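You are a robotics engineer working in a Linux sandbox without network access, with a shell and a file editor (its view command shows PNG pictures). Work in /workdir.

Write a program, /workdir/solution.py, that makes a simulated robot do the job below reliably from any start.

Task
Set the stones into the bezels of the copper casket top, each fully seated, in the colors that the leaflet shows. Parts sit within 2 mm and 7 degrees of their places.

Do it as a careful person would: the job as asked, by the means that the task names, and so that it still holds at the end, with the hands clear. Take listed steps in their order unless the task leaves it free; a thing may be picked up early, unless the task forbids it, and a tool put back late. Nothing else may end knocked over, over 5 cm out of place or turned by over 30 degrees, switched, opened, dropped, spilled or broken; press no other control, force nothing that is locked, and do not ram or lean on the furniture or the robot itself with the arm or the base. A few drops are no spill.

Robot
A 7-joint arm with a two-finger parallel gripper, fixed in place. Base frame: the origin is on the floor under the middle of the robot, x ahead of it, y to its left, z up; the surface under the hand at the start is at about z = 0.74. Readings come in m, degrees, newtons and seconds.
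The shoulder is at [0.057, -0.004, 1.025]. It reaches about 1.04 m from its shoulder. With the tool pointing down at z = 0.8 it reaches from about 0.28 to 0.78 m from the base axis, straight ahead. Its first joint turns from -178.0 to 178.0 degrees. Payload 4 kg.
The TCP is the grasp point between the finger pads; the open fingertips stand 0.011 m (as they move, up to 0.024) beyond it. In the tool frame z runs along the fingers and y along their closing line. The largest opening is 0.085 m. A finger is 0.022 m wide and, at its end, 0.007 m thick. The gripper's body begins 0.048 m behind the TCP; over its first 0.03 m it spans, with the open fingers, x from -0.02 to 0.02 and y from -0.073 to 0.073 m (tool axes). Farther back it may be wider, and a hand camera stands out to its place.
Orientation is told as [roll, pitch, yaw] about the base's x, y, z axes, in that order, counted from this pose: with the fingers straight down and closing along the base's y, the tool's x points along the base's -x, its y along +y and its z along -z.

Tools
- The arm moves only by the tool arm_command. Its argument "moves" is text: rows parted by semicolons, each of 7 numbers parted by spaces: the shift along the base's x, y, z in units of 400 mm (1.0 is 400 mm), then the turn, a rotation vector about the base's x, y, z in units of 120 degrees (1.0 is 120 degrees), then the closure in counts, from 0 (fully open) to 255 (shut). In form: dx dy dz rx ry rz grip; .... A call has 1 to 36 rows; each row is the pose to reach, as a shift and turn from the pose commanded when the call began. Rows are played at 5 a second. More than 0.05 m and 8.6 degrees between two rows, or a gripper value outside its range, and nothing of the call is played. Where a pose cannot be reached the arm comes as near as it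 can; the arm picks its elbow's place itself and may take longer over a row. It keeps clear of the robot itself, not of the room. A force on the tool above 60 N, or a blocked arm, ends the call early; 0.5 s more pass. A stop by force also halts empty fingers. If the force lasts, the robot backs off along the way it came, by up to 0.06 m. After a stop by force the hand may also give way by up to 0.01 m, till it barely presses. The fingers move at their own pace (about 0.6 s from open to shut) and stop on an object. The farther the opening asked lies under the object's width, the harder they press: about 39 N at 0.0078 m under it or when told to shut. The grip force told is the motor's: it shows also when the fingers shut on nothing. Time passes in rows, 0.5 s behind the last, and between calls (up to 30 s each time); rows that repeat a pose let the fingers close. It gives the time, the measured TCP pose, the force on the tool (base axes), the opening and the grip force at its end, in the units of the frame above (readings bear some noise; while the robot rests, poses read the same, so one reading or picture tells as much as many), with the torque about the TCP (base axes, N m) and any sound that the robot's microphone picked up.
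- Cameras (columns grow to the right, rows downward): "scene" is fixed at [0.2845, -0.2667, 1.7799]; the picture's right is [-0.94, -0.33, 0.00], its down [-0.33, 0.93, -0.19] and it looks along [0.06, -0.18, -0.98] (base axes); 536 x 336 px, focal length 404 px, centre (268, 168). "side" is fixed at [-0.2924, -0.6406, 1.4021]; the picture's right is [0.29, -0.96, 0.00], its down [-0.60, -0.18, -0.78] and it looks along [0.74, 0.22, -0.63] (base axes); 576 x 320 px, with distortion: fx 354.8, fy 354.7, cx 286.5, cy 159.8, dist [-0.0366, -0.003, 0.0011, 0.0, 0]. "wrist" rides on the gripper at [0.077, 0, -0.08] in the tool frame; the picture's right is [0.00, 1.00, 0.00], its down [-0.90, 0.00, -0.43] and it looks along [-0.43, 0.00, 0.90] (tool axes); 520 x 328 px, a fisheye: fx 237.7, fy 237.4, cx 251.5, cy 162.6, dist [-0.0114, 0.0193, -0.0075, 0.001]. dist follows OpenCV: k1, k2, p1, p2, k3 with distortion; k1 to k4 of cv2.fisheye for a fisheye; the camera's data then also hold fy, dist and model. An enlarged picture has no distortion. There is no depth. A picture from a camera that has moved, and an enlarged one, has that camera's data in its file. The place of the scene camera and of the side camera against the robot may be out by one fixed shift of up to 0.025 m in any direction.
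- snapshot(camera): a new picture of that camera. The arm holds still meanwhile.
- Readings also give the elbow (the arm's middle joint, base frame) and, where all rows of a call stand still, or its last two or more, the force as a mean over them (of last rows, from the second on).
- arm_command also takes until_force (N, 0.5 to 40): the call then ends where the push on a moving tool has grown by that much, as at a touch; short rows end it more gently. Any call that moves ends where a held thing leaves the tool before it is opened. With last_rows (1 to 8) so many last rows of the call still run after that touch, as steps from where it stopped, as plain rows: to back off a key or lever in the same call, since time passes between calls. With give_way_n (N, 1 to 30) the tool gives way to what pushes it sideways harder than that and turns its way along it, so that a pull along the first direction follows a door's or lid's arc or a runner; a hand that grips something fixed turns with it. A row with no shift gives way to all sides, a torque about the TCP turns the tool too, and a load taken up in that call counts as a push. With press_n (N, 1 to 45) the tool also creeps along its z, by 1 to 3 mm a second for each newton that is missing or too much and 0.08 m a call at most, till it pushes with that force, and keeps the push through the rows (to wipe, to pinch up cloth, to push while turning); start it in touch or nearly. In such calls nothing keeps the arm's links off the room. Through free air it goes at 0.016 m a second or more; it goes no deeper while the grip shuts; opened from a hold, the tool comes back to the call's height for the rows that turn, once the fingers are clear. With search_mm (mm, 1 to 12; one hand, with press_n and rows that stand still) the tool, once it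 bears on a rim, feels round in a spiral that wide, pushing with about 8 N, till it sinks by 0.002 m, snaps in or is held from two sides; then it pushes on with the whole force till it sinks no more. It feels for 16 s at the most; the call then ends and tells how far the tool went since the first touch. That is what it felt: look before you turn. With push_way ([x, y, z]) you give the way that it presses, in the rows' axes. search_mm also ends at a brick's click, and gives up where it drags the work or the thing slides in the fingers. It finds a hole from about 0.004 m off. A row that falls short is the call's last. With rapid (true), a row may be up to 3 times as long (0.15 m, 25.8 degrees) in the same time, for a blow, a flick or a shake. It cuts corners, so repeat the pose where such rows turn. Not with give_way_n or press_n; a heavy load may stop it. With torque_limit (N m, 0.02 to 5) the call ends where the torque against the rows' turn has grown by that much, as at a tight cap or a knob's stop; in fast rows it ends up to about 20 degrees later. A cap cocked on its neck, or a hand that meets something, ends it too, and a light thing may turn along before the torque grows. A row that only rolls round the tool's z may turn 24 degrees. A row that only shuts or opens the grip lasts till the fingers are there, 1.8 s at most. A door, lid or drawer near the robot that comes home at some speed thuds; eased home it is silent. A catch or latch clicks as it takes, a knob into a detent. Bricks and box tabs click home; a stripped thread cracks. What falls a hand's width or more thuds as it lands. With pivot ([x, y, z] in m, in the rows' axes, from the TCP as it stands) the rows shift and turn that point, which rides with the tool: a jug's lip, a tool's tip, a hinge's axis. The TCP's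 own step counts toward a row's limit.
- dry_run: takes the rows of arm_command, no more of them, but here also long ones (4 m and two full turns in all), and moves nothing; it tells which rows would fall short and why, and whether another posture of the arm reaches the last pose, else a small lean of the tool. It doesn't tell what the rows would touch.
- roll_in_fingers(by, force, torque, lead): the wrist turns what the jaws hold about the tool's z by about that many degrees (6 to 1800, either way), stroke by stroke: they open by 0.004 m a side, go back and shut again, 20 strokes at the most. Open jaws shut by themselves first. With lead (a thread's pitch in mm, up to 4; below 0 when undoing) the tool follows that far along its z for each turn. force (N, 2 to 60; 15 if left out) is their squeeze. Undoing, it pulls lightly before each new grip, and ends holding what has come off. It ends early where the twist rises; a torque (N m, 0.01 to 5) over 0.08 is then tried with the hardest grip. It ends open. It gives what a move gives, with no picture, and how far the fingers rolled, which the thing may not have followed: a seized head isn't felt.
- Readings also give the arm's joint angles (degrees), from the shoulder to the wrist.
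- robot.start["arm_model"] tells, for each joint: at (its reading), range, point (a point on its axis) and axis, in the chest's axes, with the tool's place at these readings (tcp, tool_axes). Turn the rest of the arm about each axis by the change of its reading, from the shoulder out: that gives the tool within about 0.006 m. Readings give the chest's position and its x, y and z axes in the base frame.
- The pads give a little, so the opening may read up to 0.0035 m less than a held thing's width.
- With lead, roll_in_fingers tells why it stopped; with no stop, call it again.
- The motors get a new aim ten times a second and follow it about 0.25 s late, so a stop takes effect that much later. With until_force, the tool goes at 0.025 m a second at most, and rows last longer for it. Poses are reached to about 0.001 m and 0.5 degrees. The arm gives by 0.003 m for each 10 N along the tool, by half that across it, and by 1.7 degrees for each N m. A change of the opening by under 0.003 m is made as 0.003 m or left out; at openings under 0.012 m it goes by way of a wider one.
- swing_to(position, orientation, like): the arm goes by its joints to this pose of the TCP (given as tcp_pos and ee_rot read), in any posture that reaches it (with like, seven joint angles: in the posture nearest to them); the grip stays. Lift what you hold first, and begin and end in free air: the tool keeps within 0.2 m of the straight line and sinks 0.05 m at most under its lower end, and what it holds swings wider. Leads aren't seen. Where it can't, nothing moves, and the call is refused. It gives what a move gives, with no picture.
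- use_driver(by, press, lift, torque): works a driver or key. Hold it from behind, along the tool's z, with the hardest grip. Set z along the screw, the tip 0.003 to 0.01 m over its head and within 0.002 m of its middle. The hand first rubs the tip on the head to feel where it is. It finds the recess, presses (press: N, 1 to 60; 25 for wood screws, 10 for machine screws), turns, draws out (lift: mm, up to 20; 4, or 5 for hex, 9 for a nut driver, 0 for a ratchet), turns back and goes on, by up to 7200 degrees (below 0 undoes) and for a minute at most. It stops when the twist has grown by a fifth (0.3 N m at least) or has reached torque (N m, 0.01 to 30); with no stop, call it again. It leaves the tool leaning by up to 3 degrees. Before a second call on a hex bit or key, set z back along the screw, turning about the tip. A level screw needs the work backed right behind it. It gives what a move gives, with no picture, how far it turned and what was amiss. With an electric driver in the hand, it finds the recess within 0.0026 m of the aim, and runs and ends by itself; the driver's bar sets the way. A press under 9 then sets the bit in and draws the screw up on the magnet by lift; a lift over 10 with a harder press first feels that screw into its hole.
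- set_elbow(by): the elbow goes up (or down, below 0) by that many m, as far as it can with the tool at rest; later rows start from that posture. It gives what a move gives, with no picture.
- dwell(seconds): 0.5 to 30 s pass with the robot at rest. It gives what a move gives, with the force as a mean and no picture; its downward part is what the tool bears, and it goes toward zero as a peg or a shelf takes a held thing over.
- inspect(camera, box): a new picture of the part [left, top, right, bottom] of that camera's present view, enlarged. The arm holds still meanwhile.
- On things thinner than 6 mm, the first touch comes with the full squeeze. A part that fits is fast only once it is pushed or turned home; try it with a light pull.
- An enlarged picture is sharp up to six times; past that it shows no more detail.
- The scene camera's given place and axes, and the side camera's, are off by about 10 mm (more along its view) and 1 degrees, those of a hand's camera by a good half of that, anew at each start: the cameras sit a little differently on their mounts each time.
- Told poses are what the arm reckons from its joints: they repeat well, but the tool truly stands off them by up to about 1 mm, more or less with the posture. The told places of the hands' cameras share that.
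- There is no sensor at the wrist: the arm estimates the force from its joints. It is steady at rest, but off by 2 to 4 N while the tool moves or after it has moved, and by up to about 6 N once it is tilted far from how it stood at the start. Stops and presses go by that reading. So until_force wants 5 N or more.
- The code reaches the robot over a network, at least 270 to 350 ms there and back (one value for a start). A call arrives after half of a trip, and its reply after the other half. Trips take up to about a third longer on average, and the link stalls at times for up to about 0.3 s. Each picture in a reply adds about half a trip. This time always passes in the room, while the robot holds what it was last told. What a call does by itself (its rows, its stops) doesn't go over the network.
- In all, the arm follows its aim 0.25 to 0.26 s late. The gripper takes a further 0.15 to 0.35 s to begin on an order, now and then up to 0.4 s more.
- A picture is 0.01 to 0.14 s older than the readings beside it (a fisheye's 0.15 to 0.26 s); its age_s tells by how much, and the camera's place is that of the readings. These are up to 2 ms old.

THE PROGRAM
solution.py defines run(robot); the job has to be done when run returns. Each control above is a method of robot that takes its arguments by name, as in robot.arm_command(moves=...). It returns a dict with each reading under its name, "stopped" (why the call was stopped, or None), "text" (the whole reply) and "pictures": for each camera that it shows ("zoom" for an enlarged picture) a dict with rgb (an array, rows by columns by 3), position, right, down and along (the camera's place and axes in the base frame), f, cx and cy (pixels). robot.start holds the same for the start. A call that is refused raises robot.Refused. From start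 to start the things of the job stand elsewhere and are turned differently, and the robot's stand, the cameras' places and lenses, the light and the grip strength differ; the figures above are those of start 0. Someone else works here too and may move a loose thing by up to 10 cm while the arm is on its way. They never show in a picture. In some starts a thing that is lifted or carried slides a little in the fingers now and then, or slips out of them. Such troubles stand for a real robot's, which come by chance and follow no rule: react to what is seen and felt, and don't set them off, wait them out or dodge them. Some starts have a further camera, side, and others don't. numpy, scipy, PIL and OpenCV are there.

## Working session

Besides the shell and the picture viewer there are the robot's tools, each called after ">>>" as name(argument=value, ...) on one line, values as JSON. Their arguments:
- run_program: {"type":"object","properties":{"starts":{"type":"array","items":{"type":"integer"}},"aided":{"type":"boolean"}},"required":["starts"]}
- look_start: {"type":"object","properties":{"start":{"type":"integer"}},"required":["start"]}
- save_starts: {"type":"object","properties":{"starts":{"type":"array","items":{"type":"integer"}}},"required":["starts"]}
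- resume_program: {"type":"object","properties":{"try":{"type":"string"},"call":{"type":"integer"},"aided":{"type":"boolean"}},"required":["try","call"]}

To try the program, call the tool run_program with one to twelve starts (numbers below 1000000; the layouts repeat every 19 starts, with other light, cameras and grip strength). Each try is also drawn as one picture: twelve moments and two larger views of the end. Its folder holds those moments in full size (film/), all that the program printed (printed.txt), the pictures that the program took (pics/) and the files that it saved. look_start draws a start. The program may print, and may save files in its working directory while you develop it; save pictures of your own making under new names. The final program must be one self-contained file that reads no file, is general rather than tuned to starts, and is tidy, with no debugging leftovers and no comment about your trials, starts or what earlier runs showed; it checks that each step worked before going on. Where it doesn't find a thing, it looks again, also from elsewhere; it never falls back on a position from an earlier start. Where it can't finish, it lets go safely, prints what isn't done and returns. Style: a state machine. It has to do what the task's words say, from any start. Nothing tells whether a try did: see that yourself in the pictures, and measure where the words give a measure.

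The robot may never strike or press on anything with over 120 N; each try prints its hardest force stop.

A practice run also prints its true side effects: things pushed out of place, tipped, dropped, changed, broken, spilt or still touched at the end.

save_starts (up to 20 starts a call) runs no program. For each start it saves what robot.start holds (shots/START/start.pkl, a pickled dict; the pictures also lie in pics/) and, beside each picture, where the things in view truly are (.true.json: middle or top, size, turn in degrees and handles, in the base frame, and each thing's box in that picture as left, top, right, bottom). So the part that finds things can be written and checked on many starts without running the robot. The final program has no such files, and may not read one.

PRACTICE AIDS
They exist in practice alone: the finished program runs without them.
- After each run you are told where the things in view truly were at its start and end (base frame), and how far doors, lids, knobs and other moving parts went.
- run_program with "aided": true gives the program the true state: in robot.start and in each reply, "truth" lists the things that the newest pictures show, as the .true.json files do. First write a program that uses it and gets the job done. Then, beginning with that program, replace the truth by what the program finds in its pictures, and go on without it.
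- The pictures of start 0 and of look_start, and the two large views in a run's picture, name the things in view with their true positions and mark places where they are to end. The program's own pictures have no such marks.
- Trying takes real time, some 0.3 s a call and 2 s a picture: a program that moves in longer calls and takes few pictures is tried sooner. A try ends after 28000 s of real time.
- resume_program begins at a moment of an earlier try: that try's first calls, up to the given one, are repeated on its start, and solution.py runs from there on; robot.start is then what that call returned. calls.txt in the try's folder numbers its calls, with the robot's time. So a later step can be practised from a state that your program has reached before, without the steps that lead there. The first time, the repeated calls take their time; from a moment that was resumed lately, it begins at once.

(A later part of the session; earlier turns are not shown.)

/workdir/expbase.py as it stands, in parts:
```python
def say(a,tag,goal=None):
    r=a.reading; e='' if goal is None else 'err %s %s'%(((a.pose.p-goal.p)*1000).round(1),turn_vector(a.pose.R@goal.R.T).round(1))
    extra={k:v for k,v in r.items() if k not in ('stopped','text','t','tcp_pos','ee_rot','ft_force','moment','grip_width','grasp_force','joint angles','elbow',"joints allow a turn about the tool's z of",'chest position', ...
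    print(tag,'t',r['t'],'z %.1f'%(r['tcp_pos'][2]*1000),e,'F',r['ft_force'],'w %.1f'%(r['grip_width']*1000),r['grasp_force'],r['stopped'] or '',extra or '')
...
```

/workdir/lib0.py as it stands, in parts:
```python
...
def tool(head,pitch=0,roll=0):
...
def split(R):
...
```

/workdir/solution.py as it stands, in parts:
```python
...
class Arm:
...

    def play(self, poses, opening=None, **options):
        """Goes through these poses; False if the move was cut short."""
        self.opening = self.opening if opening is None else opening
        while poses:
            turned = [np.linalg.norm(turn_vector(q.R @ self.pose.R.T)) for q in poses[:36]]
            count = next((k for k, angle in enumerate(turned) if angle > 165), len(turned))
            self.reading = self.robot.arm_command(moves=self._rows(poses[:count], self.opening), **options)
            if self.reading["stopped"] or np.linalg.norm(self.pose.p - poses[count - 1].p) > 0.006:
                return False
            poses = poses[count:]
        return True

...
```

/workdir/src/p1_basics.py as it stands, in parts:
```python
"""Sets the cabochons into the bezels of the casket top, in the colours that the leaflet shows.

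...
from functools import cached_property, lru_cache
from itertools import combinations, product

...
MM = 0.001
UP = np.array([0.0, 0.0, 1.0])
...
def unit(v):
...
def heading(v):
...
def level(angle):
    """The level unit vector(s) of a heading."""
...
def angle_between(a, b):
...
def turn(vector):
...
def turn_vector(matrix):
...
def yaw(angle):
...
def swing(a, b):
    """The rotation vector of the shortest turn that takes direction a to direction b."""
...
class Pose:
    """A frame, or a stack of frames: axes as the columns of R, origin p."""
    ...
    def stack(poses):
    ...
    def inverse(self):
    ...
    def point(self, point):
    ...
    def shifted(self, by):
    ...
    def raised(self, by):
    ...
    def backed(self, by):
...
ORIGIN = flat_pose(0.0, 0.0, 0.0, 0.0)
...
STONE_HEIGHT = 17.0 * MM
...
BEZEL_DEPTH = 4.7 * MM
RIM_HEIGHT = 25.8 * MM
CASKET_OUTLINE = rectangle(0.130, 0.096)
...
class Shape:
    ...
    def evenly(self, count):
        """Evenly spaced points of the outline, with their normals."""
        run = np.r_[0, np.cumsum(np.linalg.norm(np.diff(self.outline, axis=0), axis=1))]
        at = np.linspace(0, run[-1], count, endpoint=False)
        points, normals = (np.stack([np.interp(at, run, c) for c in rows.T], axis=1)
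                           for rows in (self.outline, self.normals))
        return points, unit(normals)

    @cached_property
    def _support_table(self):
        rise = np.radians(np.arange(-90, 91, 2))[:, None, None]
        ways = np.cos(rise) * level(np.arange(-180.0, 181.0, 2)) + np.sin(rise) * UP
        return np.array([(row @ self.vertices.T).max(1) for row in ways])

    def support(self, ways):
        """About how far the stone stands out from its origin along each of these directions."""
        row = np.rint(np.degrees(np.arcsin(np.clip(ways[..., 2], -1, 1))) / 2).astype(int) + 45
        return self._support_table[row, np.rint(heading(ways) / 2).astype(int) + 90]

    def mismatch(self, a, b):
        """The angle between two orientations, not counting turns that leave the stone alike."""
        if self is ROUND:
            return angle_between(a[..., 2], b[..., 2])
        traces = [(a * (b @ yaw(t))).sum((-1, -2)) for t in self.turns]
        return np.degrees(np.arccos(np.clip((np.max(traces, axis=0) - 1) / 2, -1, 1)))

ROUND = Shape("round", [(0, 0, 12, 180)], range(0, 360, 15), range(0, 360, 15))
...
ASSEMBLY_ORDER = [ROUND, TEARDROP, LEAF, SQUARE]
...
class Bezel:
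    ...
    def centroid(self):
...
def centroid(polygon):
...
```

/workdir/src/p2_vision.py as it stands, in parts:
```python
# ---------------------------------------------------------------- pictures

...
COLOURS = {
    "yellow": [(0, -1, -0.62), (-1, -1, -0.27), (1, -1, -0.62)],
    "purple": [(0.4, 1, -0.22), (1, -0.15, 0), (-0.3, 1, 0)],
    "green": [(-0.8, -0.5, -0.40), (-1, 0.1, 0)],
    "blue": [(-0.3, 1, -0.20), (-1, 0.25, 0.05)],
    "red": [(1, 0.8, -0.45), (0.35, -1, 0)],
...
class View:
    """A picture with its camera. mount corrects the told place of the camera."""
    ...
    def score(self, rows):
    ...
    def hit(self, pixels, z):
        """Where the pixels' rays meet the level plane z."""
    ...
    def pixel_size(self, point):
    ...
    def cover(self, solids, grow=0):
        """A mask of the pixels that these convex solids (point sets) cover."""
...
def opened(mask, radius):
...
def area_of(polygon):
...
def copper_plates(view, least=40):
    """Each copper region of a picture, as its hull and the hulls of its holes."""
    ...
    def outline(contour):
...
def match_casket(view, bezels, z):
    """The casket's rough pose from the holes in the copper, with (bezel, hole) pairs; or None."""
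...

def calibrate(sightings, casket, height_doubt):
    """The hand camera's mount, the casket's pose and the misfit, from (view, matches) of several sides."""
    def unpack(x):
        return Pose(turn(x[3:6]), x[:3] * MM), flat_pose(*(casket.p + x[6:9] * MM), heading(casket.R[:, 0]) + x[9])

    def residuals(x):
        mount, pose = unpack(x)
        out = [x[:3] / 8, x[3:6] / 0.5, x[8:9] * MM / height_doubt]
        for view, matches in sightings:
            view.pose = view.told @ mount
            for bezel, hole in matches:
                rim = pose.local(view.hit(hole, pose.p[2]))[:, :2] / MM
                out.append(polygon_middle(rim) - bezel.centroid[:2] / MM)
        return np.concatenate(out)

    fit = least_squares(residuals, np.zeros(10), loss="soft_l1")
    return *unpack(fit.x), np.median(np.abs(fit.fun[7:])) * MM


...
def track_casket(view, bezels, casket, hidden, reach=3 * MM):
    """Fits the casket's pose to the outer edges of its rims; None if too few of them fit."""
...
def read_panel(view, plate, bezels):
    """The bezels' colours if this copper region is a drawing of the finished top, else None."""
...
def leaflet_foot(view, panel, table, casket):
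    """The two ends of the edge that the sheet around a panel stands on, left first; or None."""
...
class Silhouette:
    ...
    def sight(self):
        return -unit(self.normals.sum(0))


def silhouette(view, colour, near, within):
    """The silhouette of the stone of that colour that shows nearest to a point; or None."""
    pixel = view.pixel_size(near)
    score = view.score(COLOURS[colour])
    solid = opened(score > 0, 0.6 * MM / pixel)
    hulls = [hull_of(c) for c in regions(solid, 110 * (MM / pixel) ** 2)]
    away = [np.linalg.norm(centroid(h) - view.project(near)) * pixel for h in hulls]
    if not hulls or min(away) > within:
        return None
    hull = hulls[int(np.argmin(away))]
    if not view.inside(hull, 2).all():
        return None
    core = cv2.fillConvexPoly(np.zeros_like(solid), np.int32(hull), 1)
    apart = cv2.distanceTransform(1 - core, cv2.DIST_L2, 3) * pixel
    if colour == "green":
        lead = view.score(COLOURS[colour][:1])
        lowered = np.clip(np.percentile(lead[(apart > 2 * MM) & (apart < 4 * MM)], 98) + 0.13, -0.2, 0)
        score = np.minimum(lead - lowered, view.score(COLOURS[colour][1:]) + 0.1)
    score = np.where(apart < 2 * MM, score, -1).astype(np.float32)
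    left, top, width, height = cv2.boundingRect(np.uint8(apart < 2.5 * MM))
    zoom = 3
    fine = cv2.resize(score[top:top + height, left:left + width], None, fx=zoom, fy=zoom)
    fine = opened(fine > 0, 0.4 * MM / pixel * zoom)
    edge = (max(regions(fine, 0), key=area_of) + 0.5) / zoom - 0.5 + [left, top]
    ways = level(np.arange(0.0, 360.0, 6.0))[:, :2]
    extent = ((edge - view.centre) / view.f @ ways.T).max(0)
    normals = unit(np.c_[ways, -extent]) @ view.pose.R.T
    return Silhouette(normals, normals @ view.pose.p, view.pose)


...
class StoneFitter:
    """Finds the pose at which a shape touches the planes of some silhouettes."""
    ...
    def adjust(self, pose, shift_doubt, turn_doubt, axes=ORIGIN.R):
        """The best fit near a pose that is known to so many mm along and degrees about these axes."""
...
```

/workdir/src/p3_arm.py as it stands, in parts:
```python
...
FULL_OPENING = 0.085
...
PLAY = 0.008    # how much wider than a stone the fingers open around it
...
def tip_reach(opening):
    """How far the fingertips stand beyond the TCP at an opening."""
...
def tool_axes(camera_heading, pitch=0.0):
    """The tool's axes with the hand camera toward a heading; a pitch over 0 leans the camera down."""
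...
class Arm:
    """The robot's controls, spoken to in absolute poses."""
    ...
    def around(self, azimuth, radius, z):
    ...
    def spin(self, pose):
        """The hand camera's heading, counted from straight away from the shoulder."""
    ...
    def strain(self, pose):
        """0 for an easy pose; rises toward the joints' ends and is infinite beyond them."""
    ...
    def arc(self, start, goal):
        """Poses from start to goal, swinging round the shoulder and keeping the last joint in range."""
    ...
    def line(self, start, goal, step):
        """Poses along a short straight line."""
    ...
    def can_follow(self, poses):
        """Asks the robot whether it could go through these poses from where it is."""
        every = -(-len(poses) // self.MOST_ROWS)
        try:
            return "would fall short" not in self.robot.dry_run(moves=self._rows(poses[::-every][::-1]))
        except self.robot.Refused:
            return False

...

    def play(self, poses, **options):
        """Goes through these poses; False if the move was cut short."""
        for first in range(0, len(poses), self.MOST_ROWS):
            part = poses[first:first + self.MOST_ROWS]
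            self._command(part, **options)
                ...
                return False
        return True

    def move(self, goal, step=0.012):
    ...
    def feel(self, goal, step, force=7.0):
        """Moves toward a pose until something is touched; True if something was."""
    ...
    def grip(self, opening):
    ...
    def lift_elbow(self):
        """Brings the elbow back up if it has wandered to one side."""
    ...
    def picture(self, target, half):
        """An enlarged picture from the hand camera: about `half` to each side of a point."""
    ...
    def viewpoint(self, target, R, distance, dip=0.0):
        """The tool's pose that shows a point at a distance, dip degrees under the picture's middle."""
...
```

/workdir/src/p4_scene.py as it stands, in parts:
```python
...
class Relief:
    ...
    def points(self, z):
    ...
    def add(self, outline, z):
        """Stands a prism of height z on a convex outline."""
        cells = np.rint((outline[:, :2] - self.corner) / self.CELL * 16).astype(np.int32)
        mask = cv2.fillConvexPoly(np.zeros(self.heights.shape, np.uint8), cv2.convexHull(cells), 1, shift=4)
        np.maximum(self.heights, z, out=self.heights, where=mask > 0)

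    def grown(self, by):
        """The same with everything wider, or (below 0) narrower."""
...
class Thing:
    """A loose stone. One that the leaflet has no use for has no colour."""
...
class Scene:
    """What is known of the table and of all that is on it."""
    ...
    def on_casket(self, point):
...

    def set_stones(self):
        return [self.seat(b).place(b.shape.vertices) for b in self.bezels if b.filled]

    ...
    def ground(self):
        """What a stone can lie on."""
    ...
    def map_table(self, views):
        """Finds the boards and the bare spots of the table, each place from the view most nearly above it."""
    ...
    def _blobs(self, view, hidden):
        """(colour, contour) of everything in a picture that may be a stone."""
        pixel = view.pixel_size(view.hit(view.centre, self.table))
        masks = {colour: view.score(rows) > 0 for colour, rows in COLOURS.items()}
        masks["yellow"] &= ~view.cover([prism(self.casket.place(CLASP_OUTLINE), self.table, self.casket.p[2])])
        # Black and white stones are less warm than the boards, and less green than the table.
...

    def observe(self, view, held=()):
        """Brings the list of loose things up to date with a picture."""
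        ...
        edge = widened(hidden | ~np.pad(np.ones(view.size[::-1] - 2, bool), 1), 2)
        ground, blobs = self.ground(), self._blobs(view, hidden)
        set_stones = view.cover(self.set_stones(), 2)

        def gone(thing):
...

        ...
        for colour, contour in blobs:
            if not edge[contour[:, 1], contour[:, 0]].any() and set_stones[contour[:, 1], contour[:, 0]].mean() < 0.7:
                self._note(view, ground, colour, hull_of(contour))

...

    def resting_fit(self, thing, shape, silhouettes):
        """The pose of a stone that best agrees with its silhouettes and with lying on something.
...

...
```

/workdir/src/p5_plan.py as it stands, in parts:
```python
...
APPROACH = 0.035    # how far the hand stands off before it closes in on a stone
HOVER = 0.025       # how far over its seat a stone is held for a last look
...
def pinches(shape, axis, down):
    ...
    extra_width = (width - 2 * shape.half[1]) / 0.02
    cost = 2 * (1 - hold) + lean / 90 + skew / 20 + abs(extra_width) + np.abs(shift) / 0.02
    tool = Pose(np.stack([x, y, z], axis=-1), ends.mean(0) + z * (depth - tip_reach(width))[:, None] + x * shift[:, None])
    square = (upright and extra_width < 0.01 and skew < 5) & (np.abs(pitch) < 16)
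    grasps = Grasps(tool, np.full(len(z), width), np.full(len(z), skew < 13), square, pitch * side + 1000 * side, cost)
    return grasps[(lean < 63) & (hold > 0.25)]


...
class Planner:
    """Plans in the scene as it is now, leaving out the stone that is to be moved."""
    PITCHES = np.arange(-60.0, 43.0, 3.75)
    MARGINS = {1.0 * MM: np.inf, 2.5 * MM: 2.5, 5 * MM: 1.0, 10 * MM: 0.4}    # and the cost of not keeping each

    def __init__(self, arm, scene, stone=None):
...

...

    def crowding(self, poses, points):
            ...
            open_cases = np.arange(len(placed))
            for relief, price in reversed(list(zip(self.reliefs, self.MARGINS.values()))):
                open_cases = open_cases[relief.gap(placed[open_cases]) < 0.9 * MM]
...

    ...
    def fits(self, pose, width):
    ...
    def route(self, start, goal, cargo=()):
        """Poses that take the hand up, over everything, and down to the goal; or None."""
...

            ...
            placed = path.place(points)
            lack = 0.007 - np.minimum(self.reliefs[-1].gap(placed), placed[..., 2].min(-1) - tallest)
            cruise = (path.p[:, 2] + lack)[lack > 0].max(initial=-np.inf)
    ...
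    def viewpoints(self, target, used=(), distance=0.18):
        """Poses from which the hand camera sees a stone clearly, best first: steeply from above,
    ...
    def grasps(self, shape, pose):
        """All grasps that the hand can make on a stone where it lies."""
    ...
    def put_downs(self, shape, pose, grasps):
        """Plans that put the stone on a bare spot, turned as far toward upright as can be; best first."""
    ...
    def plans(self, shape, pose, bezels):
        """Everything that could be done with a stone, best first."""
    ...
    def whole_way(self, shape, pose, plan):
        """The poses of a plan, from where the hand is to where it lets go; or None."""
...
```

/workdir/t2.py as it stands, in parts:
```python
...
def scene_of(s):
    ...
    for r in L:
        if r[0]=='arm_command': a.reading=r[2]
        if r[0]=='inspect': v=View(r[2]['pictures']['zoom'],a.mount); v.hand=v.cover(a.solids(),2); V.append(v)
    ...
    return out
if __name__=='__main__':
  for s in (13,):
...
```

```bash
cd /workdir && python3 - <<'E'
s=open('/workdir/src/p2_vision.py').read()
s=s.replace("def silhouette(view, colour, near, within):","def silhouette(view, colour, near, within, hidden=False):")
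s=s.replace("solid = opened(score > 0, 0.6 * MM / pixel)","solid = opened((score > 0) & ~np.bool_(hidden), 0.6 * MM / pixel)")
s=s.replace('''        return -unit(self.normals.sum(0))
''','''        return -unit(self.normals.sum(0))

    def excess(self, points):
        """How far each of the planes stands off a set of points."""
        return self.offsets - (self.normals @ points.T).max(1)
''')
open('/workdir/src/p2_vision.py','w').write(s)
s=open('/workdir/src/p4_scene.py').read()
s=s.replace('''        cells = np.rint((outline[:, :2] - self.corner) / self.CELL * 16).astype(np.int32)
        mask = cv2.fillConvexPoly(np.zeros(self.heights.shape, np.uint8), cv2.convexHull(cells), 1, shift=4)
        np.maximum(self.heights, z, out=self.heights, where=mask > 0)
''','''        cells = (outline[:, :2] - self.corner) / self.CELL
        left, top = np.clip(cells.min(0), 0, self.CELLS - 1).astype(int)
        right, bottom = np.clip(cells.max(0) + 2, 1, self.CELLS).astype(int)
        part = self.heights[top:bottom, left:right]
        polygon = cv2.convexHull(np.int32((cells - [left, top]) * 16))
        np.maximum(part, z, out=part, where=cv2.fillConvexPoly(np.zeros(part.shape, np.uint8), polygon, 1, shift=4) > 0)
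''')
s=s.replace('''        ground, blobs = self.ground(), self._blobs(view, hidden)
        set_stones = view.cover(self.set_stones(), 2)
''','''        ground, blobs = self.ground(), self._blobs(view, hidden)
''')
s=s.replace(''' and set_stones[contour[:, 1], contour[:, 0]].mean() < 0.7:''',''':''')
s=s.replace('''        masks = {colour: view.score(rows) > 0 for colour, rows in COLOURS.items()}
''','''        masks = {colour: (view.score(rows) > 0) & ~view.cover(self.set_stones(colour), 1 + 1.5 * MM / pixel)
                 for colour, rows in COLOURS.items()}
''')
s=s.replace('''    def set_stones(self):
        return [self.seat(b).place(b.shape.vertices) for b in self.bezels if b.filled]''','''    def set_stones(self, colour=None):
        return [self.seat(b).place(b.shape.vertices) for b in self.bezels if b.filled and colour in (None, b.colour)]''')
s=s.replace('''    def resting_fit(self''','''    def track(self, view, held=()):
        """The casket's pose as this picture shows it, which is also noted; None if it isn't where it was."""
        hidden = view.hand | view.cover([*self.set_stones(), *held], 1.5 * MM / view.pixel_size(self.casket.p))
        pose = track_casket(view, self.bezels, self.casket, hidden)
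        if pose is not None:
            self.casket = pose.raised(self.casket.p[2] - pose.p[2])
        return pose

    def seat_error(self, view, bezel):
        """How far the outline of a bezel's stone lies from that of a seated one."""
        stone = self.seat(bezel).place(bezel.shape.vertices)
        seen = silhouette(view, bezel.colour, stone.mean(0), 0.008)
        if seen is None:
            return np.inf
        # The rim hides the stone's foot.
        above_rim = stone[(seen.normals @ stone.T).argmax(1), 2] > self.casket.p[2]
        return np.percentile(np.abs(seen.excess(stone))[above_rim], 80)

    def resting_fit(self''')
open('/workdir/src/p4_scene.py','w').write(s)
s=open('/workdir/src/p5_plan.py').read()
s=s.replace('''    @cached_property
    def reliefs(self):
        return [self.relief.grown(margin) for margin in self.MARGINS]
''','''    @cached_property
    def roomy(self):
        return self.relief.grown(0.01)

    @cached_property
    def margins(self):
        """The relief with ever smaller margins, and the cost of not keeping each."""
        return [(self.roomy, 0.4), (self.relief.grown(5 * MM), 1.0),
                (self.relief.grown(2.5 * MM), 2.5), (self.relief.grown(1 * MM), np.inf)]
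''')
s=s.replace('''    MARGINS = {1.0 * MM: np.inf, 2.5 * MM: 2.5, 5 * MM: 1.0, 10 * MM: 0.4}    # and the cost of not keeping each
''','')
s=s.replace("in reversed(list(zip(self.reliefs, self.MARGINS.values()))):","in self.margins:").replace("self.reliefs[-1]","self.roomy")
s=s.replace('''    cost = 2 * (1 - hold) + lean / 90 + skew / 20 + abs(extra_width) + np.abs(shift) / 0.02
''','''    camera_low, askew = x @ down, abs(axis @ down)
    cost = (2 * (1 - hold) + lean / 90 + skew / 20 + abs(extra_width) + np.abs(shift) / 0.02
            + 6 * np.maximum(camera_low - 0.45, 0) + 3 * askew)
''')
s=s.replace("return grasps[(lean < 63) & (hold > 0.25)]","return grasps[(lean < 63) & (hold > 0.25) & (askew < 0.62)]")
open('/workdir/src/p5_plan.py','w').write(s)
E
cat > src/p6_job.py <<'E'

# ---------------------------------------------------------------- the job

ROUGH_TABLE_HEIGHT = 0.74
LOOKING_OPENING = 0.06
SEATED = 1.3 * MM    # the largest error of outline or depth that a seated stone shows


class GiveUp(Exception):
    """The job can't be finished."""


class Job:
    """A state machine: each state is a method that returns the next state.

    find_casket > read_leaflet > calibrate > survey > feel_table > choose, then for each stone
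    choose > look > plan > approach > grasp > carry > insert > release > choose,
    or, for one that lies badly, ... > grasp > put_down > look; at last inspect > park.
    """
    MOST_STATES, MOST_SETBACKS = 700, 5

    def __init__(self, robot):
        self.arm, self.scene = Arm(robot), Scene()
        self.sightings, self.table_felt = [], False
        self.stone = self.shape = self.stone_pose = self.intent = self.held = None
        self.setbacks, self.abandoned = [], []
        self.searches = self.inspections = self.insertions = 0

    def run(self):
        state = self.find_casket
        try:
            for _ in range(self.MOST_STATES):
                try:
                    state = state()
                except Slipped:
                    state = self.after_slip
                except (Blocked, self.arm.robot.Refused):
                    state = self.after_block
                if state is None:
                    return
            raise GiveUp("too many attempts")
        except GiveUp as reason:
            print(f"Giving up: {reason}.")
        finally:
            self.park()

    # --- helpers

    def travel(self, goal, opening=None):
        """Goes over everything to a pose; False, without moving, if there is no way there."""
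        arm = self.arm
        if self.scene.casket is None:
            poses = arm.arc(arm.pose, goal)
        else:
            cargo = [self.held.place(self.shape.vertices[::7])] if arm.holding else []
            poses = Planner(arm, self.scene).route(arm.pose, goal, cargo)
        if poses is None or (arm.strain(Pose.stack(poses)).max() > 0.1 and not arm.can_follow(poses)):
            return False
        if not arm.play(poses, opening):
            raise Blocked
        return True

    def overlook(self, azimuth, radius=0.55):
        """Takes the hand camera high over a place and gives that place; None if it is out of reach."""
        table = ROUGH_TABLE_HEIGHT if self.scene.casket is None else self.scene.table
        place = self.arm.around(azimuth, radius, table)
        pose = self.arm.viewpoint(place, tool_axes(azimuth, -25.0), 0.42)
        return place if self.travel(pose, None if self.arm.holding else FULL_OPENING) else None

    def carried(self):
        """The held stone, if any, as a solid."""
        return [(self.arm.pose @ self.held).place(self.shape.vertices)] if self.arm.holding else []

    def open_bezels(self):
        """The empty bezels of the leaflet's earliest unfinished step."""
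        empty = [b for b in self.scene.bezels if not b.filled and b not in self.abandoned]
        shape = min((b.shape for b in empty), key=ASSEMBLY_ORDER.index, default=None)
        return [b for b in empty if b.shape is shape]

    def setbacks_at(self, thing):
        return sum(np.linalg.norm(place - thing.centre) < 0.02 for place in self.setbacks)

    def setback(self):
        self.setbacks.append(self.stone.centre)
        return self.choose

    # --- getting to know the place

    def find_casket(self):
        view = View(self.arm.robot.start["pictures"]["scene"])
        plates = [view.hit(plate, ROUGH_TABLE_HEIGHT) for plate, _ in copper_plates(view, 8)]
        plates = [plate for plate in plates if 0.3 < self.arm.radius(plate.mean(0)) < 0.9]
        guess = max(plates, key=lambda plate: area_of(plate[:, :2]), default=self.arm.pose.p[None]).mean(0)
        for radius, offset in product((0.55, 0.68), (0, -25, 25, -50, 50, -80, 80)):
            place = self.overlook(self.arm.azimuth(guess) + offset, radius)
            if place is not None:
                match = match_casket(self.arm.picture(place, 0.26), self.scene.bezels, place[2] + RIM_HEIGHT)
                if match:
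                    self.scene.casket = match[0]
                    return self.read_leaflet
        raise GiveUp("the casket is not to be found")

    def read_leaflet(self):
        arm, scene = self.arm, self.scene
        azimuth, radius = arm.azimuth(scene.casket.p), arm.radius(scene.casket.p)
        for back, offset in product((0.06, 0.0), (0, -14, 14, -30, 30)):
            if self.overlook(azimuth + offset, radius - back) is None:
                continue
            wide = arm.picture(arm.around(azimuth + offset, radius + 0.12, scene.table), 0.36)
            panels = [wide.hit(centroid(plate), scene.table + 0.05) for plate, _ in
                      sorted(copper_plates(wide, 4), key=lambda found: -area_of(found[0]))]
            for panel in [p for p in panels if np.linalg.norm(p - scene.casket.p) > 0.15][:3]:
                close = arm.picture(panel, 0.09)
                readings = (read_panel(close, plate, scene.bezels) for plate, _ in copper_plates(close))
                colours = next(filter(None, readings), None)
                scene.leaflet = leaflet_foot(wide, panel, scene.table, scene.casket.p) if colours else None
                if scene.leaflet is not None:
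                    for bezel, colour in zip(scene.bezels, colours):
                        bezel.colour = colour
                    return self.calibrate
        raise GiveUp("the leaflet can't be read")

    def calibrate(self):
        """Finds how the hand camera really sits by looking at the casket from several sides."""
        arm, scene = self.arm, self.scene
        sides = [(0, -20), (70, 15), (120, -10), (-90, -20), (-90, 15), (-130, 0), (0, 5), (90, -25), (-45, -10)]
        for offset, pitch in sides:
            R = tool_axes(arm.azimuth(scene.casket.p) + offset, pitch)
            if len(self.sightings) < 5 and self.travel(arm.viewpoint(scene.casket.p, R, 0.3, -8.0)):
                view = arm.picture(scene.casket.p, 0.16)
                match = match_casket(view, scene.bezels, scene.casket.p[2])
                if match:
                    self.sightings.append((view, match[1]))
                    scene.casket = match[0]
        if len(self.sightings) >= 3:
            mount, casket, misfit = calibrate(self.sightings, scene.casket, 0.01)
            if misfit < 0.7 * MM:
                arm.mount, scene.casket = mount, casket
                return self.survey
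        self.sightings, self.searches = [], self.searches + 1
        if self.searches > 2:
            raise GiveUp("the views of the casket don't agree")
        return self.find_casket

    def survey(self):
        """Maps the table from above; each fruitless search makes the next one wider."""
        arm, scene = self.arm, self.scene
        azimuth = arm.azimuth(scene.casket.p)
        span = 40 + 20 * min(self.searches, 2)
        offsets = np.arange(-span, span + 1, 20) * (1 if arm.azimuth(arm.pose.p) < azimuth else -1)
        views = []
        for radius, offset in product([0.55, 0.7][:1 + (self.searches > 1)], offsets):
            place = self.overlook(azimuth + offset, radius)
            if place is not None:
                views.append(arm.picture(place, 0.3))
        for view in views:
            match = match_casket(view, scene.bezels, scene.casket.p[2])
            if match and np.abs(match[0].place(CASKET_OUTLINE) - scene.casket.place(CASKET_OUTLINE)).max() > 0.012:
                scene.casket = match[0]
        scene.map_table(views)
        scene.things = []
        for view in views:
            scene.observe(view)
        arm.lift_elbow()
        return self.choose if self.table_felt else self.feel_table

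    def feel_table(self):
        """Touches a bare spot with the fingertips, which tells its height better than the camera does."""
        arm, scene = self.arm, self.scene
        self.table_felt = True
        handy = np.abs(arm.radius(scene.spots) - 0.52) + 0.2 * np.linalg.norm(scene.spots - arm.pose.p, axis=1)
        for spot in scene.spots[np.argsort(handy - np.minimum(scene.spot_room, 0.08))[:3]]:
            touch = Pose(tool_axes(arm.azimuth(spot)), np.r_[spot[:2], scene.table + tip_reach(0)])
            if self.travel(touch.raised(0.01), 0.0) and arm.feel(touch.raised(-0.008), 1.0 * MM, 6.0):
                error = arm.pose.p[2] - touch.p[2]
                if abs(error) < 5 * MM:
                    seen_before = calibrate(self.sightings, scene.casket, 0.01)[1]
                    arm.mount = calibrate(self.sightings, seen_before.raised(error), 0.1 * MM)[0]
                    scene.casket = scene.casket.raised(error)
                    break
        return self.choose

    def refind_casket(self):
        """Looks at the whole casket again, after it was not where it had been."""
        arm, scene = self.arm, self.scene
        for offset in (0, -20, 20):
            place = self.overlook(arm.azimuth(scene.casket.p) + offset, arm.radius(scene.casket.p) - 0.06)
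            match = place is not None and match_casket(arm.picture(place, 0.28), scene.bezels, scene.casket.p[2])
            if match:
                scene.casket = match[0]
                scene.track(arm.picture(scene.casket.p, 0.16), self.carried())
                return self.carry if arm.holding else self.survey
        return self.put_down if arm.holding else self.survey

    # --- taking a stone

    def choose(self):
        scene, bezels = self.scene, self.open_bezels()
        if not bezels:
            return self.inspect
        usable = [t for t in scene.things if t.colour and self.setbacks_at(t) < self.MOST_SETBACKS]
        wanted = [t for t in usable if t.colour in {b.colour for b in bezels}]
        if not wanted:
            self.searches += 1
            if self.searches <= 3:
                return self.survey
            self.abandoned += bezels
            self.searches = 0
            return self.choose
        self.stone = min(wanted, key=lambda t: self.setbacks_at(t) + np.linalg.norm(t.centre - self.arm.pose.p))
        # A stone that lies on the casket goes first, and so does one that hems in the chosen stone.
        in_the_way = [t for t in usable if scene.on_casket(t.centre) or (
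            self.setbacks_at(self.stone) >= 2 and np.linalg.norm(t.centre - self.stone.centre) < 0.06)]
        self.stone = min(in_the_way + [self.stone], key=self.setbacks_at)
        self.shape = next((b.shape for b in bezels + scene.bezels if b.colour == self.stone.colour), None)
        if self.shape is None:
            self.stone.colour = ""
            return self.choose
        return self.look

    def look(self):
        """Finds the stone's pose from two or more sides."""
        arm, scene, stone = self.arm, self.scene, self.stone
        eyes, outlines, best, lead = [], [], None, 0.0
        for _ in range(5):
            expected = stone.centre
            if not any(self.travel(pose, LOOKING_OPENING)
                       for pose in Planner(arm, scene, stone).viewpoints(expected, eyes)):
                break
            view = arm.picture(expected, 0.055)
            eyes.append(view.pose.p)
            scene.observe(view)
            if stone not in scene.things:
                self.setback()
                return self.survey
            seen = silhouette(view, stone.colour, stone.centre, 0.015, view.cover(scene.set_stones(stone.colour)))
            if seen is None:
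                continue
            trials = [scene.resting_fit(stone, self.shape, [seen, other]) for other in outlines[-2:]]
            outlines.append(seen)
            if len(outlines) > 2:
                trials.append(scene.resting_fit(stone, self.shape, outlines[-3:]))
            if trials:
                best, lead = max(trials, key=lambda trial: min(trial[1], 1.0) - trial[0].cost / 2)
                if best.cost < 2.5 and lead > 0.6:
                    break
        if best is None or best.cost > 6:
            return self.setback()
        self.stone_pose = best.pose
        return self.plan

    def plan(self):
        arm, scene = self.arm, self.scene
        bezels = [b for b in self.open_bezels() if b.colour == self.stone.colour]
        planner = Planner(arm, scene, self.stone)
        passed_over = self.setbacks_at(self.stone) // 2
        for plan in planner.plans(self.shape, self.stone_pose, bezels):
            poses = planner.whole_way(self.shape, self.stone_pose, plan)
            if poses is not None and arm.can_follow(poses):
                passed_over -= 1
                if passed_over < 0:
                    self.intent = plan
                    return self.approach
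        return self.setback()

    def approach(self):
        """Goes to just short of the stone and makes sure that it still lies as it did."""
        arm, scene, grasp = self.arm, self.scene, self.intent.grasp
        if not self.travel((self.stone_pose @ grasp.tool).backed(APPROACH), grasp.width + PLAY):
            return self.setback()
        middle = self.stone_pose.point(self.shape.middle)
        view = arm.picture(middle, 0.05)
        scene.observe(view)
        seen = silhouette(view, self.stone.colour, middle, 0.012, view.cover(scene.set_stones(self.stone.colour)))
        if seen is None:
            self.setback()
            return self.survey
        fit = StoneFitter(self.shape, [seen]).adjust(self.stone_pose, (0.8, 0.8, 0.15), (0.3, 0.3, 2))
        excess = seen.excess(self.stone_pose.place(self.shape.vertices))
        if fit.cost < 3 and np.abs(excess).max() < 3.5 * MM:
            self.stone_pose = fit.pose
        elif excess.max() > 2 * MM or np.median(np.abs(excess)) > 1.2 * MM:
            return self.setback()
        return self.grasp

    def grasp(self):
        arm, grasp = self.arm, self.intent.grasp
        goal = self.stone_pose @ grasp.tool
        arm.move(goal.backed(APPROACH - 0.01))
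        arm.feel(goal, 5 * MM)
        if np.linalg.norm(arm.pose.p - goal.p) < 2.5 * MM:
            arm.grip(0.0)
            off = arm.width - grasp.width
            if arm.width > 0.012 and (-3.5 * MM < off < 2 * MM or not grasp.firm):
                arm.holding, self.held, self.insertions = True, arm.pose.inverse() @ self.stone_pose, 0
                self.scene.things = [t for t in self.scene.things if t is not self.stone]
                return self.carry if self.intent.bezel else self.put_down
            arm.grip(grasp.width + PLAY)
        arm.move(arm.pose.backed(APPROACH))
        return self.setback()

    def put_down(self):
        """Puts the held stone on a bare spot: as planned or, failing that, wherever it can go."""
        arm, scene = self.arm, self.scene
        held = replace(self.intent.grasp, tool=self.held.inverse())
        others = Planner(arm, scene).put_downs(self.shape, arm.pose @ self.held, [held[None]])
        for plan in chain([] if self.intent.bezel else [self.intent], others):
            goal, spot = plan.goal @ plan.grasp.tool, plan.goal.point(self.shape.middle)
            if not self.travel(goal.raised(HOVER)):
                continue
            scene.observe(arm.picture(spot, 0.07), self.carried())
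            if any(np.linalg.norm(t.centre - spot) < 0.04 for t in scene.things):
                continue
            arm.move(goal.raised(0.01))
            arm.feel(goal, 2 * MM, 6.0)
            arm.grip(arm.width + 2 * PLAY)
            arm.move(arm.pose.raised(0.03))
            spot[2] = scene.table + STONE_HEIGHT / 2
            self.stone = Thing(self.stone.colour, spot, spot + 0.022 * level(np.arange(0.0, 360.0, 30.0)), 0.02)
            scene.things.append(self.stone)
            return self.choose
        raise GiveUp("there is no room to put a stone down")

    # --- setting it

    def seat_goal(self):
        """The tool's pose with the held stone seated, turned whichever alike way is nearest to the plan."""
        seats = self.scene.seat(self.intent.bezel) @ Pose(yaw(self.shape.turns), np.zeros((len(self.shape.turns), 3)))
        planned = self.intent.goal.R @ self.intent.grasp.tool.R
        goals = seats @ self.held.inverse()
        if self.shape is ROUND:
            up = self.held.R[:, 2]
            R = turn(swing(planned @ up, UP)) @ planned
            return Pose(R, seats.p[0] - R @ self.held.p)
        return goals[(goals.R * planned).sum((1, 2)).argmax()]

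    def carry(self):
        goal = self.seat_goal()
        if not Planner(self.arm, self.scene).fits(goal, self.arm.width) or not self.travel(goal.raised(HOVER)):
            return self.put_down
        return self.aim

    def aim(self, depth_doubt=0.4):
        """Measures the stone in the fingers and the bezel in one picture."""
        arm, scene = self.arm, self.scene
        expected = arm.pose @ self.held
        view = arm.picture((expected.p + scene.seat(self.intent.bezel).p) / 2 + UP * 0.008, 0.055)
        seen = silhouette(view, self.stone.colour, expected.point(self.shape.middle), 0.015)
        if seen is None:
            return self.put_down
        fitter = StoneFitter(self.shape, [seen])
        fit = fitter.adjust(expected, (3, 1.5, depth_doubt), (0.3, 0.5, 6), arm.pose.R)
        if fit.cost > 3:
            loose = fitter.adjust(expected, (6, 1.5, 4), (0.5, 12, 10), arm.pose.R)
            fit = loose if loose.cost < 0.6 * fit.cost else fit
        self.held = arm.pose.inverse() @ fit.pose
        if scene.track(view, self.carried()) is None:
            self.insertions += 1
            return self.refind_casket if self.insertions < 3 else self.put_down
        scene.observe(view, self.carried())
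        goal = self.seat_goal()
        if any(np.linalg.norm(t.centre - scene.seat(self.intent.bezel).p) < 0.03 for t in scene.things):
            return self.put_down
        return self.insert if angle_between(goal.R[:, 2], -UP) < 30 else self.put_down

    def insert(self):
        arm, goal = self.arm, self.seat_goal()
        arm.move(goal.raised(BEZEL_DEPTH + 0.008), 0.006)
        arm.feel(goal.raised(-0.006), 1.25 * MM, 10.0)
        left = arm.pose.p[2] - goal.p[2]
        if abs(left) < SEATED:
            return self.release
        seat = self.scene.seat(self.intent.bezel)
        if self.scene.seat_error(arm.picture(seat.p + UP * 0.008, 0.04), self.intent.bezel) < 0.6 * SEATED:
            return self.release
        self.insertions += 1
        arm.move(arm.pose.raised(0.012), 0.004)
        # Stopped higher than the rim, or lower than the seat, the stone must have slid in the fingers.
        self.held = self.held.shifted(arm.pose.R[2] * (np.clip(left, 0, BEZEL_DEPTH) - left))
        return self.aim if self.insertions < 3 else self.put_down

    def release(self):
        """Lets go, and looks from straight above whether the stone sits in its bezel."""
        arm, scene, bezel = self.arm, self.scene, self.intent.bezel
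        arm.grip(arm.width + PLAY)
        bezel.filled, self.searches = True, 0
        middle = scene.seat(bezel).point(self.shape.middle)
        if any(self.travel(pose) for pose in Planner(arm, scene).viewpoints(middle + UP * 0.016, distance=0.16)):
            view = arm.picture(middle, 0.06)
            scene.track(view)
            bezel.filled = scene.seat_error(view, bezel) < SEATED
            scene.observe(view)
        return self.choose

    # --- mishaps and the end

    def after_slip(self):
        self.arm.grip(max(self.arm.width, 0.03))
        return self.survey

    def after_block(self):
        arm = self.arm
        arm.play(arm.line(arm.pose, arm.pose.raised(0.04), 0.01))
        arm.lift_elbow()
        if not all(b.colour for b in self.scene.bezels):
            return self.find_casket
        if arm.mount is ORIGIN:
            return self.calibrate
        if self.stone is not None:
            self.setback()
        return self.put_down if arm.holding else self.survey

    def inspect(self):
        """Looks at every stone once more, at a slant, and reopens the bezels where one doesn't sit."""
        arm, scene = self.arm, self.scene
        self.inspections += 1
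        faulty = []
        for along in (-0.085, 0.0, 0.085):
            middle = scene.casket.point(np.array([along, 0.0, 0.016]))
            bezels = [b for b in scene.bezels if b.filled and abs(b.pose.p[0] - along) < 0.045]
            poses = Planner(arm, scene).viewpoints(middle, [middle + UP], distance=0.24)
            if any(self.travel(pose, FULL_OPENING) for pose in poses):
                view = arm.picture(middle, 0.1)
                if scene.track(view) is None and self.inspections < 3:
                    return self.refind_casket
                faulty += [b for b in bezels if scene.seat_error(view, b) > SEATED]
        for bezel in faulty:
            bezel.filled = False
        return self.survey if faulty and self.inspections < 4 else None

    def park(self):
        """Lets go of whatever is held close over the table, takes the hand away and reports what is left."""
        arm, scene = self.arm, self.scene
        try:
            if arm.holding:
                arm.feel(arm.pose.raised(scene.table - arm.pose.p[2]), 3 * MM, 6.0)
                arm.grip(arm.width + PLAY)
            if scene.casket is not None and self.overlook(arm.azimuth(scene.casket.p), 0.5) is None:
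                arm.move(arm.pose.raised(0.1))
        except (Blocked, Slipped, arm.robot.Refused):
            print("The hand could not be taken all the way clear.")
        for bezel in scene.bezels:
            if not bezel.filled:
                print(f"Not done: no {bezel.colour} stone is seated in a {bezel.shape.name} bezel.")


def run(robot):
    Job(robot).run()
E
python3 - <<'E'
s=open('/workdir/src/p1_basics.py').read()
s=s.replace("from itertools import combinations, product","from itertools import chain, combinations, product")
open('/workdir/src/p1_basics.py','w').write(s)
s=open('/workdir/src/p3_arm.py').read()
s=s.replace('''    def play(self, poses, **options):
        """Goes through these poses; False if the move was cut short."""
''','''    def play(self, poses, opening=None, **options):
        """Goes through these poses; False if the move was cut short."""
        self.opening = self.opening if opening is None else opening
''')
open('/workdir/src/p3_arm.py','w').write(s)
E
cat > src/dev.py <<'E'


import pickle as _pickle, time as _time, traceback as _tb
class Recorder:
    def __init__(self, robot):
        self._r, self.start, self.Refused, self.log = robot, robot.start, robot.Refused, [('start', {}, robot.start)]
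        self.t, self.truth = 0, robot.start.get('truth', [])
    def __getattr__(self, name):
        f = getattr(self._r, name)
        def call(**kw):
            try: r = f(**kw)
            except self.Refused as e:
                self.log.append((name, kw, str(e))); _say('   REFUSED', name, e); raise
            self.t = r.get('t', self.t); self.truth = r.get('truth', self.truth)
            if name == 'dry_run' and 'would fall short' in r: _say('   dry:', r['text'][:230])
            if name == 'arm_command' and ((r['stopped'] and 'as much as was asked' not in r['stopped']) or 'out of reach' in r['text']): _say('   STOP', r['stopped'], [v for k, v in r.items() if 'reach' in k])
            self.log.append((name, kw, r)); return r
        return call
    def save(self):
        _pickle.dump(self.log, open('rec.pkl', 'wb'))
_LOG = []
def _say(*a): _LOG.append(' '.join(str(x) for x in a))
def _lean(Q): return angle_between(Q.R[:, 2], -UP) * (-1 if Q.R[2, 0] > 0 else 1)
def _truth(job, X):
    T = [t for t in job.arm.robot.truth if 'cabochon' in t['name'] and 'board' not in t['name']]
    if not T: return ''
    t = min(T, key=lambda t: np.linalg.norm(t['centre'] - X)); return 'T[%s d%s yaw %.0f tilt %d]' % (t['name'][:3], ((X - t['centre']) * 1000).round(1), t['yaw'], t['tilt'])
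def _wrap(name):
    f = getattr(Job, name)
    def g(self, *a):
        n0 = len(self.arm.robot.log); held0 = self.held
        try: nxt = f(self, *a)
        except Exception as e:
            _say('%d %.0f %s EXC %r' % (n0, self.arm.robot.t, name, e)); raise
        a, sc = self.arm, self.scene; x = ''
        if name in ('calibrate', 'feel_table') and sc.casket is not None: x = 'mount %s %s casket %s %.1f table %.1f' % (a.mount.p * 1000, turn_vector(a.mount.R), sc.casket.p * 1000, heading(sc.casket.R[:, 0]), sc.table * 1000)
        if name == 'read_leaflet': x = '%s %s' % (''.join(b.colour[:1] for b in sc.bezels), (sc.leaflet * 1000).round().tolist())
        if name == 'survey': x = '%s boards %d spots %d' % (''.join(sorted(t.colour[:1] or '-' for t in sc.things)), len(sc.boards), len(sc.spots))
        if name == 'choose' and nxt == self.look: x = '%s %s r%.2f setbacks %d' % (self.stone.colour, (self.stone.centre * 1000).round(), a.radius(self.stone.centre), self.setbacks_at(self.stone))
        if name in ('look', 'approach') and nxt in (self.plan, self.grasp):
            P = self.stone_pose; X = P.point(self.shape.middle); x = 'tilt %.0f yaw %.1f %s %s' % (angle_between(P.R[:, 2], UP), heading(P.R[:, 0]), (X * 1000).round(1), _truth(self, X))
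        if name == 'plan' and nxt == self.approach:
            p = self.intent; G = self.stone_pose @ p.grasp.tool; H = p.goal @ p.grasp.tool
            x = 'c%.1f w%.0f firm %d pick %.0f/%.0f -> %s %.0f/%.0f tilt %.0f drop %.1f' % (p.cost, p.grasp.width * 1000, p.grasp.firm, _lean(G), a.spin(G), 'bezel%d' % sc.bezels.index(p.bezel) if p.bezel else 'PUT', _lean(H), a.spin(H), angle_between(p.goal.R[:, 2], UP), (p.goal.place(self.shape.vertices)[:, 2].min() - sc.table) * 1000)
        if name == 'grasp': x = 'w %.1f f %.0f' % (a.width * 1000, a.reading['grasp_force'])
        if name == 'aim': x = 'dheld %s %s casket %s %.1f' % (((self.held.p - held0.p) * 1000).round(1), turn_vector(self.held.R @ held0.R.T).round(1), (sc.casket.p[:2] * 1000).round(1), heading(sc.casket.R[:, 0]))
        if name == 'insert': x = 'err %s F %s' % (((a.pose.p - self.seat_goal().p) * 1000).round(1), a.reading['ft_force'])
        if name == 'release': x = 'filled %s %s' % (self.intent.bezel.filled, _truth(self, sc.seat(self.intent.bezel).point(self.shape.middle)))
        notes = ' '.join(_NOTES); _NOTES.clear()
        if x or notes or name not in ('carry', 'choose'): _say('%d %.0f %s>%s %s %s' % (n0, a.robot.t, name, getattr(nxt, '__name__', nxt), x, notes))
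        return nxt
    g.__name__ = name; setattr(Job, name, g)
for _n in 'find_casket read_leaflet calibrate survey feel_table refind_casket choose look plan approach grasp put_down carry aim insert release after_slip after_block inspect'.split(): _wrap(_n)
_NOTES = []
def _note(cls, name, fmt):
    f = getattr(cls, name)
    def g(*a, **k):
        r = f(*a, **k); s = fmt(r, a)
        if s: _NOTES.append(s)
        return r
    setattr(cls, name, g)
_note(Scene, 'resting_fit', lambda r, a: 'fit(%.2f,%.2f)' % (r[0].cost, r[1]))
_note(Scene, 'seat_error', lambda r, a: 'se%.2f' % (r * 1000))
_note(Scene, 'track', lambda r, a: 'NOTRACK' if r is None else '')
_note(StoneFitter, 'adjust', lambda r, a: 'adj%.2f' % r.cost if len(a[0].normals) == 60 else '')

_run = run
def run(robot):
    np.set_printoptions(suppress=True, linewidth=200, precision=2)
    rec = Recorder(robot); t0 = _time.process_time()
    try: _run(rec)
    except Exception: _say(_tb.format_exc()); print('CRASH'); raise
    finally:
        _say('cpu %.0f' % (_time.process_time() - t0)); rec.save(); open('log.txt', 'w').write('\n'.join(_LOG) + '\n')
E
./build.sh dev
```

```text
(no output)
```

>>> run_program(starts=[7,13], aided=true)

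```text
start 7: the program ran to its end; ended at 3436 s after 2008 calls; force stops 0; side effects: none; picture: runs/008_start7/film.png
truly, at the start (base frame, m): copper casket top middle [0.611, -0.155, 0.753], turned -91.0 degrees; yellow round cabochon middle [0.66, 0.214, 0.757], turned 38.0 degrees; purple teardrop cabochon middle [0.724, 0.177, 0.757], turned -102.0 degrees; purple teardrop cabochon middle [0.607, -0.484, 0.757], turned 164.0 degrees; purple teardrop cabochon middle [0.471, 0.156, 0.748], turned -96.0 degrees; purple teardrop cabochon middle [0.662, -0.488, 0.757], turned -104.0 degrees; purple teardrop cabochon middle [0.364, -0.439, 0.748], turned -78.0 degrees; green leaf cabochon middle [0.457, -0.485, 0.748], turned 75.0 degrees; green leaf cabochon middle [0.488, 0.04, 0.748], turned 24.0 degrees; green leaf cabochon middle [0.573, 0.074, 0.757], turned 169.0 degrees; green leaf cabochon middle [0.631, -0.417, 0.757], turned -6.0 degrees; red square cabochon middle [0.614, 0.231, 0.757], turned -36.0 degrees; blue square cabochon middle [0.389, 0.101, 0.748], turned 68.0 degrees; red square cabochon middle [0.555, -0.509, 0.757], turned -43.0 degrees; blue square cabochon middle [0.643, 0.088, 0.757], turned 30.0 degrees; black square cabochon middle [0.545, -0.344, 0.757], turned 22.0 degrees
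truly, at the end (base frame, m): copper casket top middle [0.61, -0.155, 0.753], turned -91.0 degrees; yellow round cabochon middle [0.611, -0.155, 0.769], turned -68.0 degrees; purple teardrop cabochon middle [0.655, -0.156, 0.769], turned -2.0 degrees; purple teardrop cabochon middle [0.337, -0.361, 0.748], turned -134.0 degrees; purple teardrop cabochon middle [0.576, -0.128, 0.769], turned 142.0 degrees; purple teardrop cabochon middle [0.626, -0.113, 0.769], turned 72.0 degrees; purple teardrop cabochon middle [0.624, -0.197, 0.769], turned -74.0 degrees; green leaf cabochon middle [0.457, -0.485, 0.748], turned 75.0 degrees; green leaf cabochon middle [0.488, 0.04, 0.748], turned 24.0 degrees; green leaf cabochon middle [0.573, 0.074, 0.757], turned 169.0 degrees; green leaf cabochon middle [0.631, -0.417, 0.757], turned -6.0 degrees; red square cabochon middle [0.614, 0.231, 0.757], turned -36.0 degrees; blue square cabochon middle [0.389, 0.101, 0.748], turned 68.0 degrees; red square cabochon middle [0.555, -0.509, 0.757], turned -43.0 degrees; blue square cabochon middle [0.643, 0.088, 0.757], turned 30.0 degrees; black square cabochon middle [0.545, -0.344, 0.757], turned 22.0 degrees
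Giving up: too many attempts.
Not done: no purple stone is seated in a teardrop bezel.
Not done: no green stone is seated in a leaf bezel.
Not done: no green stone is seated in a leaf bezel.
Not done: no green stone is seated in a leaf bezel.
Not done: no green stone is seated in a leaf bezel.
Not done: no blue stone is seated in a square bezel.
Not done: no blue stone is seated in a square bezel.
Not done: no red stone is seated in a square bezel.
Not done: no red stone is seated in a square bezel.

start 13: the program ran to its end; ended at 3127 s after 1825 calls; force stops 0; side effects: none; picture: runs/008_start13/film.png
truly, at the start (base frame, m): copper casket top middle [0.425, -0.422, 0.753], turned -137.0 degrees; yellow round cabochon middle [0.555, -0.285, 0.757], turned 124.0 degrees; purple teardrop cabochon middle [0.744, -0.255, 0.757], turned -106.0 degrees; purple teardrop cabochon middle [0.235, -0.774, 0.749], turned 156.0 degrees; purple teardrop cabochon middle [0.498, -0.101, 0.748], turned -173.0 degrees; purple teardrop cabochon middle [0.287, -0.717, 0.757], turned -56.0 degrees; purple teardrop cabochon middle [0.13, -0.418, 0.748], turned 141.0 degrees; green leaf cabochon middle [0.102, -0.448, 0.748], turned 149.0 degrees; green leaf cabochon middle [0.416, -0.142, 0.748], turned 66.0 degrees; green leaf cabochon middle [0.692, -0.279, 0.757], turned 46.0 degrees; green leaf cabochon middle [0.315, -0.554, 0.757], turned -40.0 degrees; red square cabochon middle [0.663, -0.251, 0.757], turned -29.0 degrees; blue square cabochon middle [0.516, -0.044, 0.748], turned -146.0 degrees; red square cabochon middle [0.133, -0.68, 0.749], turned 29.0 degrees; blue square cabochon middle [0.602, -0.397, 0.748], turned 53.0 degrees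; cabochon board middle [0.649, -0.25, 0.744], turned -135.0 degrees
truly, at the end (base frame, m): copper casket top middle [0.425, -0.421, 0.753], turned -137.0 degrees; yellow round cabochon middle [0.425, -0.422, 0.769], turned 86.0 degrees; purple teardrop cabochon middle [0.417, -0.359, 0.775], turned 96.0 degrees; purple teardrop cabochon middle [0.404, -0.46, 0.769], turned -120.0 degrees; purple teardrop cabochon middle [0.675, 0.079, 0.748], turned 104.0 degrees; purple teardrop cabochon middle [0.16, -0.373, 0.748], turned -16.0 degrees; purple teardrop cabochon middle [0.011, -0.523, 0.748], turned 1.0 degrees; green leaf cabochon middle [0.102, -0.448, 0.748], turned 149.0 degrees; green leaf cabochon middle [0.416, -0.142, 0.748], turned 66.0 degrees; green leaf cabochon middle [0.692, -0.279, 0.757], turned 46.0 degrees; green leaf cabochon middle [0.315, -0.554, 0.757], turned -40.0 degrees; red square cabochon middle [0.663, -0.251, 0.757], turned -29.0 degrees; blue square cabochon middle [0.516, -0.044, 0.748], turned -146.0 degrees; red square cabochon middle [0.133, -0.68, 0.749], turned 29.0 degrees; blue square cabochon middle [0.602, -0.397, 0.748], turned 53.0 degrees; black square cabochon middle [0.251, -0.52, 0.757], turned -25.0 degrees
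Giving up: too many attempts.
Not done: no purple stone is seated in a teardrop bezel.
Not done: no purple stone is seated in a teardrop bezel.
Not done: no purple stone is seated in a teardrop bezel.
Not done: no purple stone is seated in a teardrop bezel.
Not done: no green stone is seated in a leaf bezel.
Not done: no green stone is seated in a leaf bezel.
Not done: no green stone is seated in a leaf bezel.
Not done: no green stone is seated in a leaf bezel.
Not done: no blue stone is seated in a square bezel.
Not done: no blue stone is seated in a square bezel.
Not done: no red stone is seated in a square bezel.
Not done: no red stone is seated in a square bezel.
```

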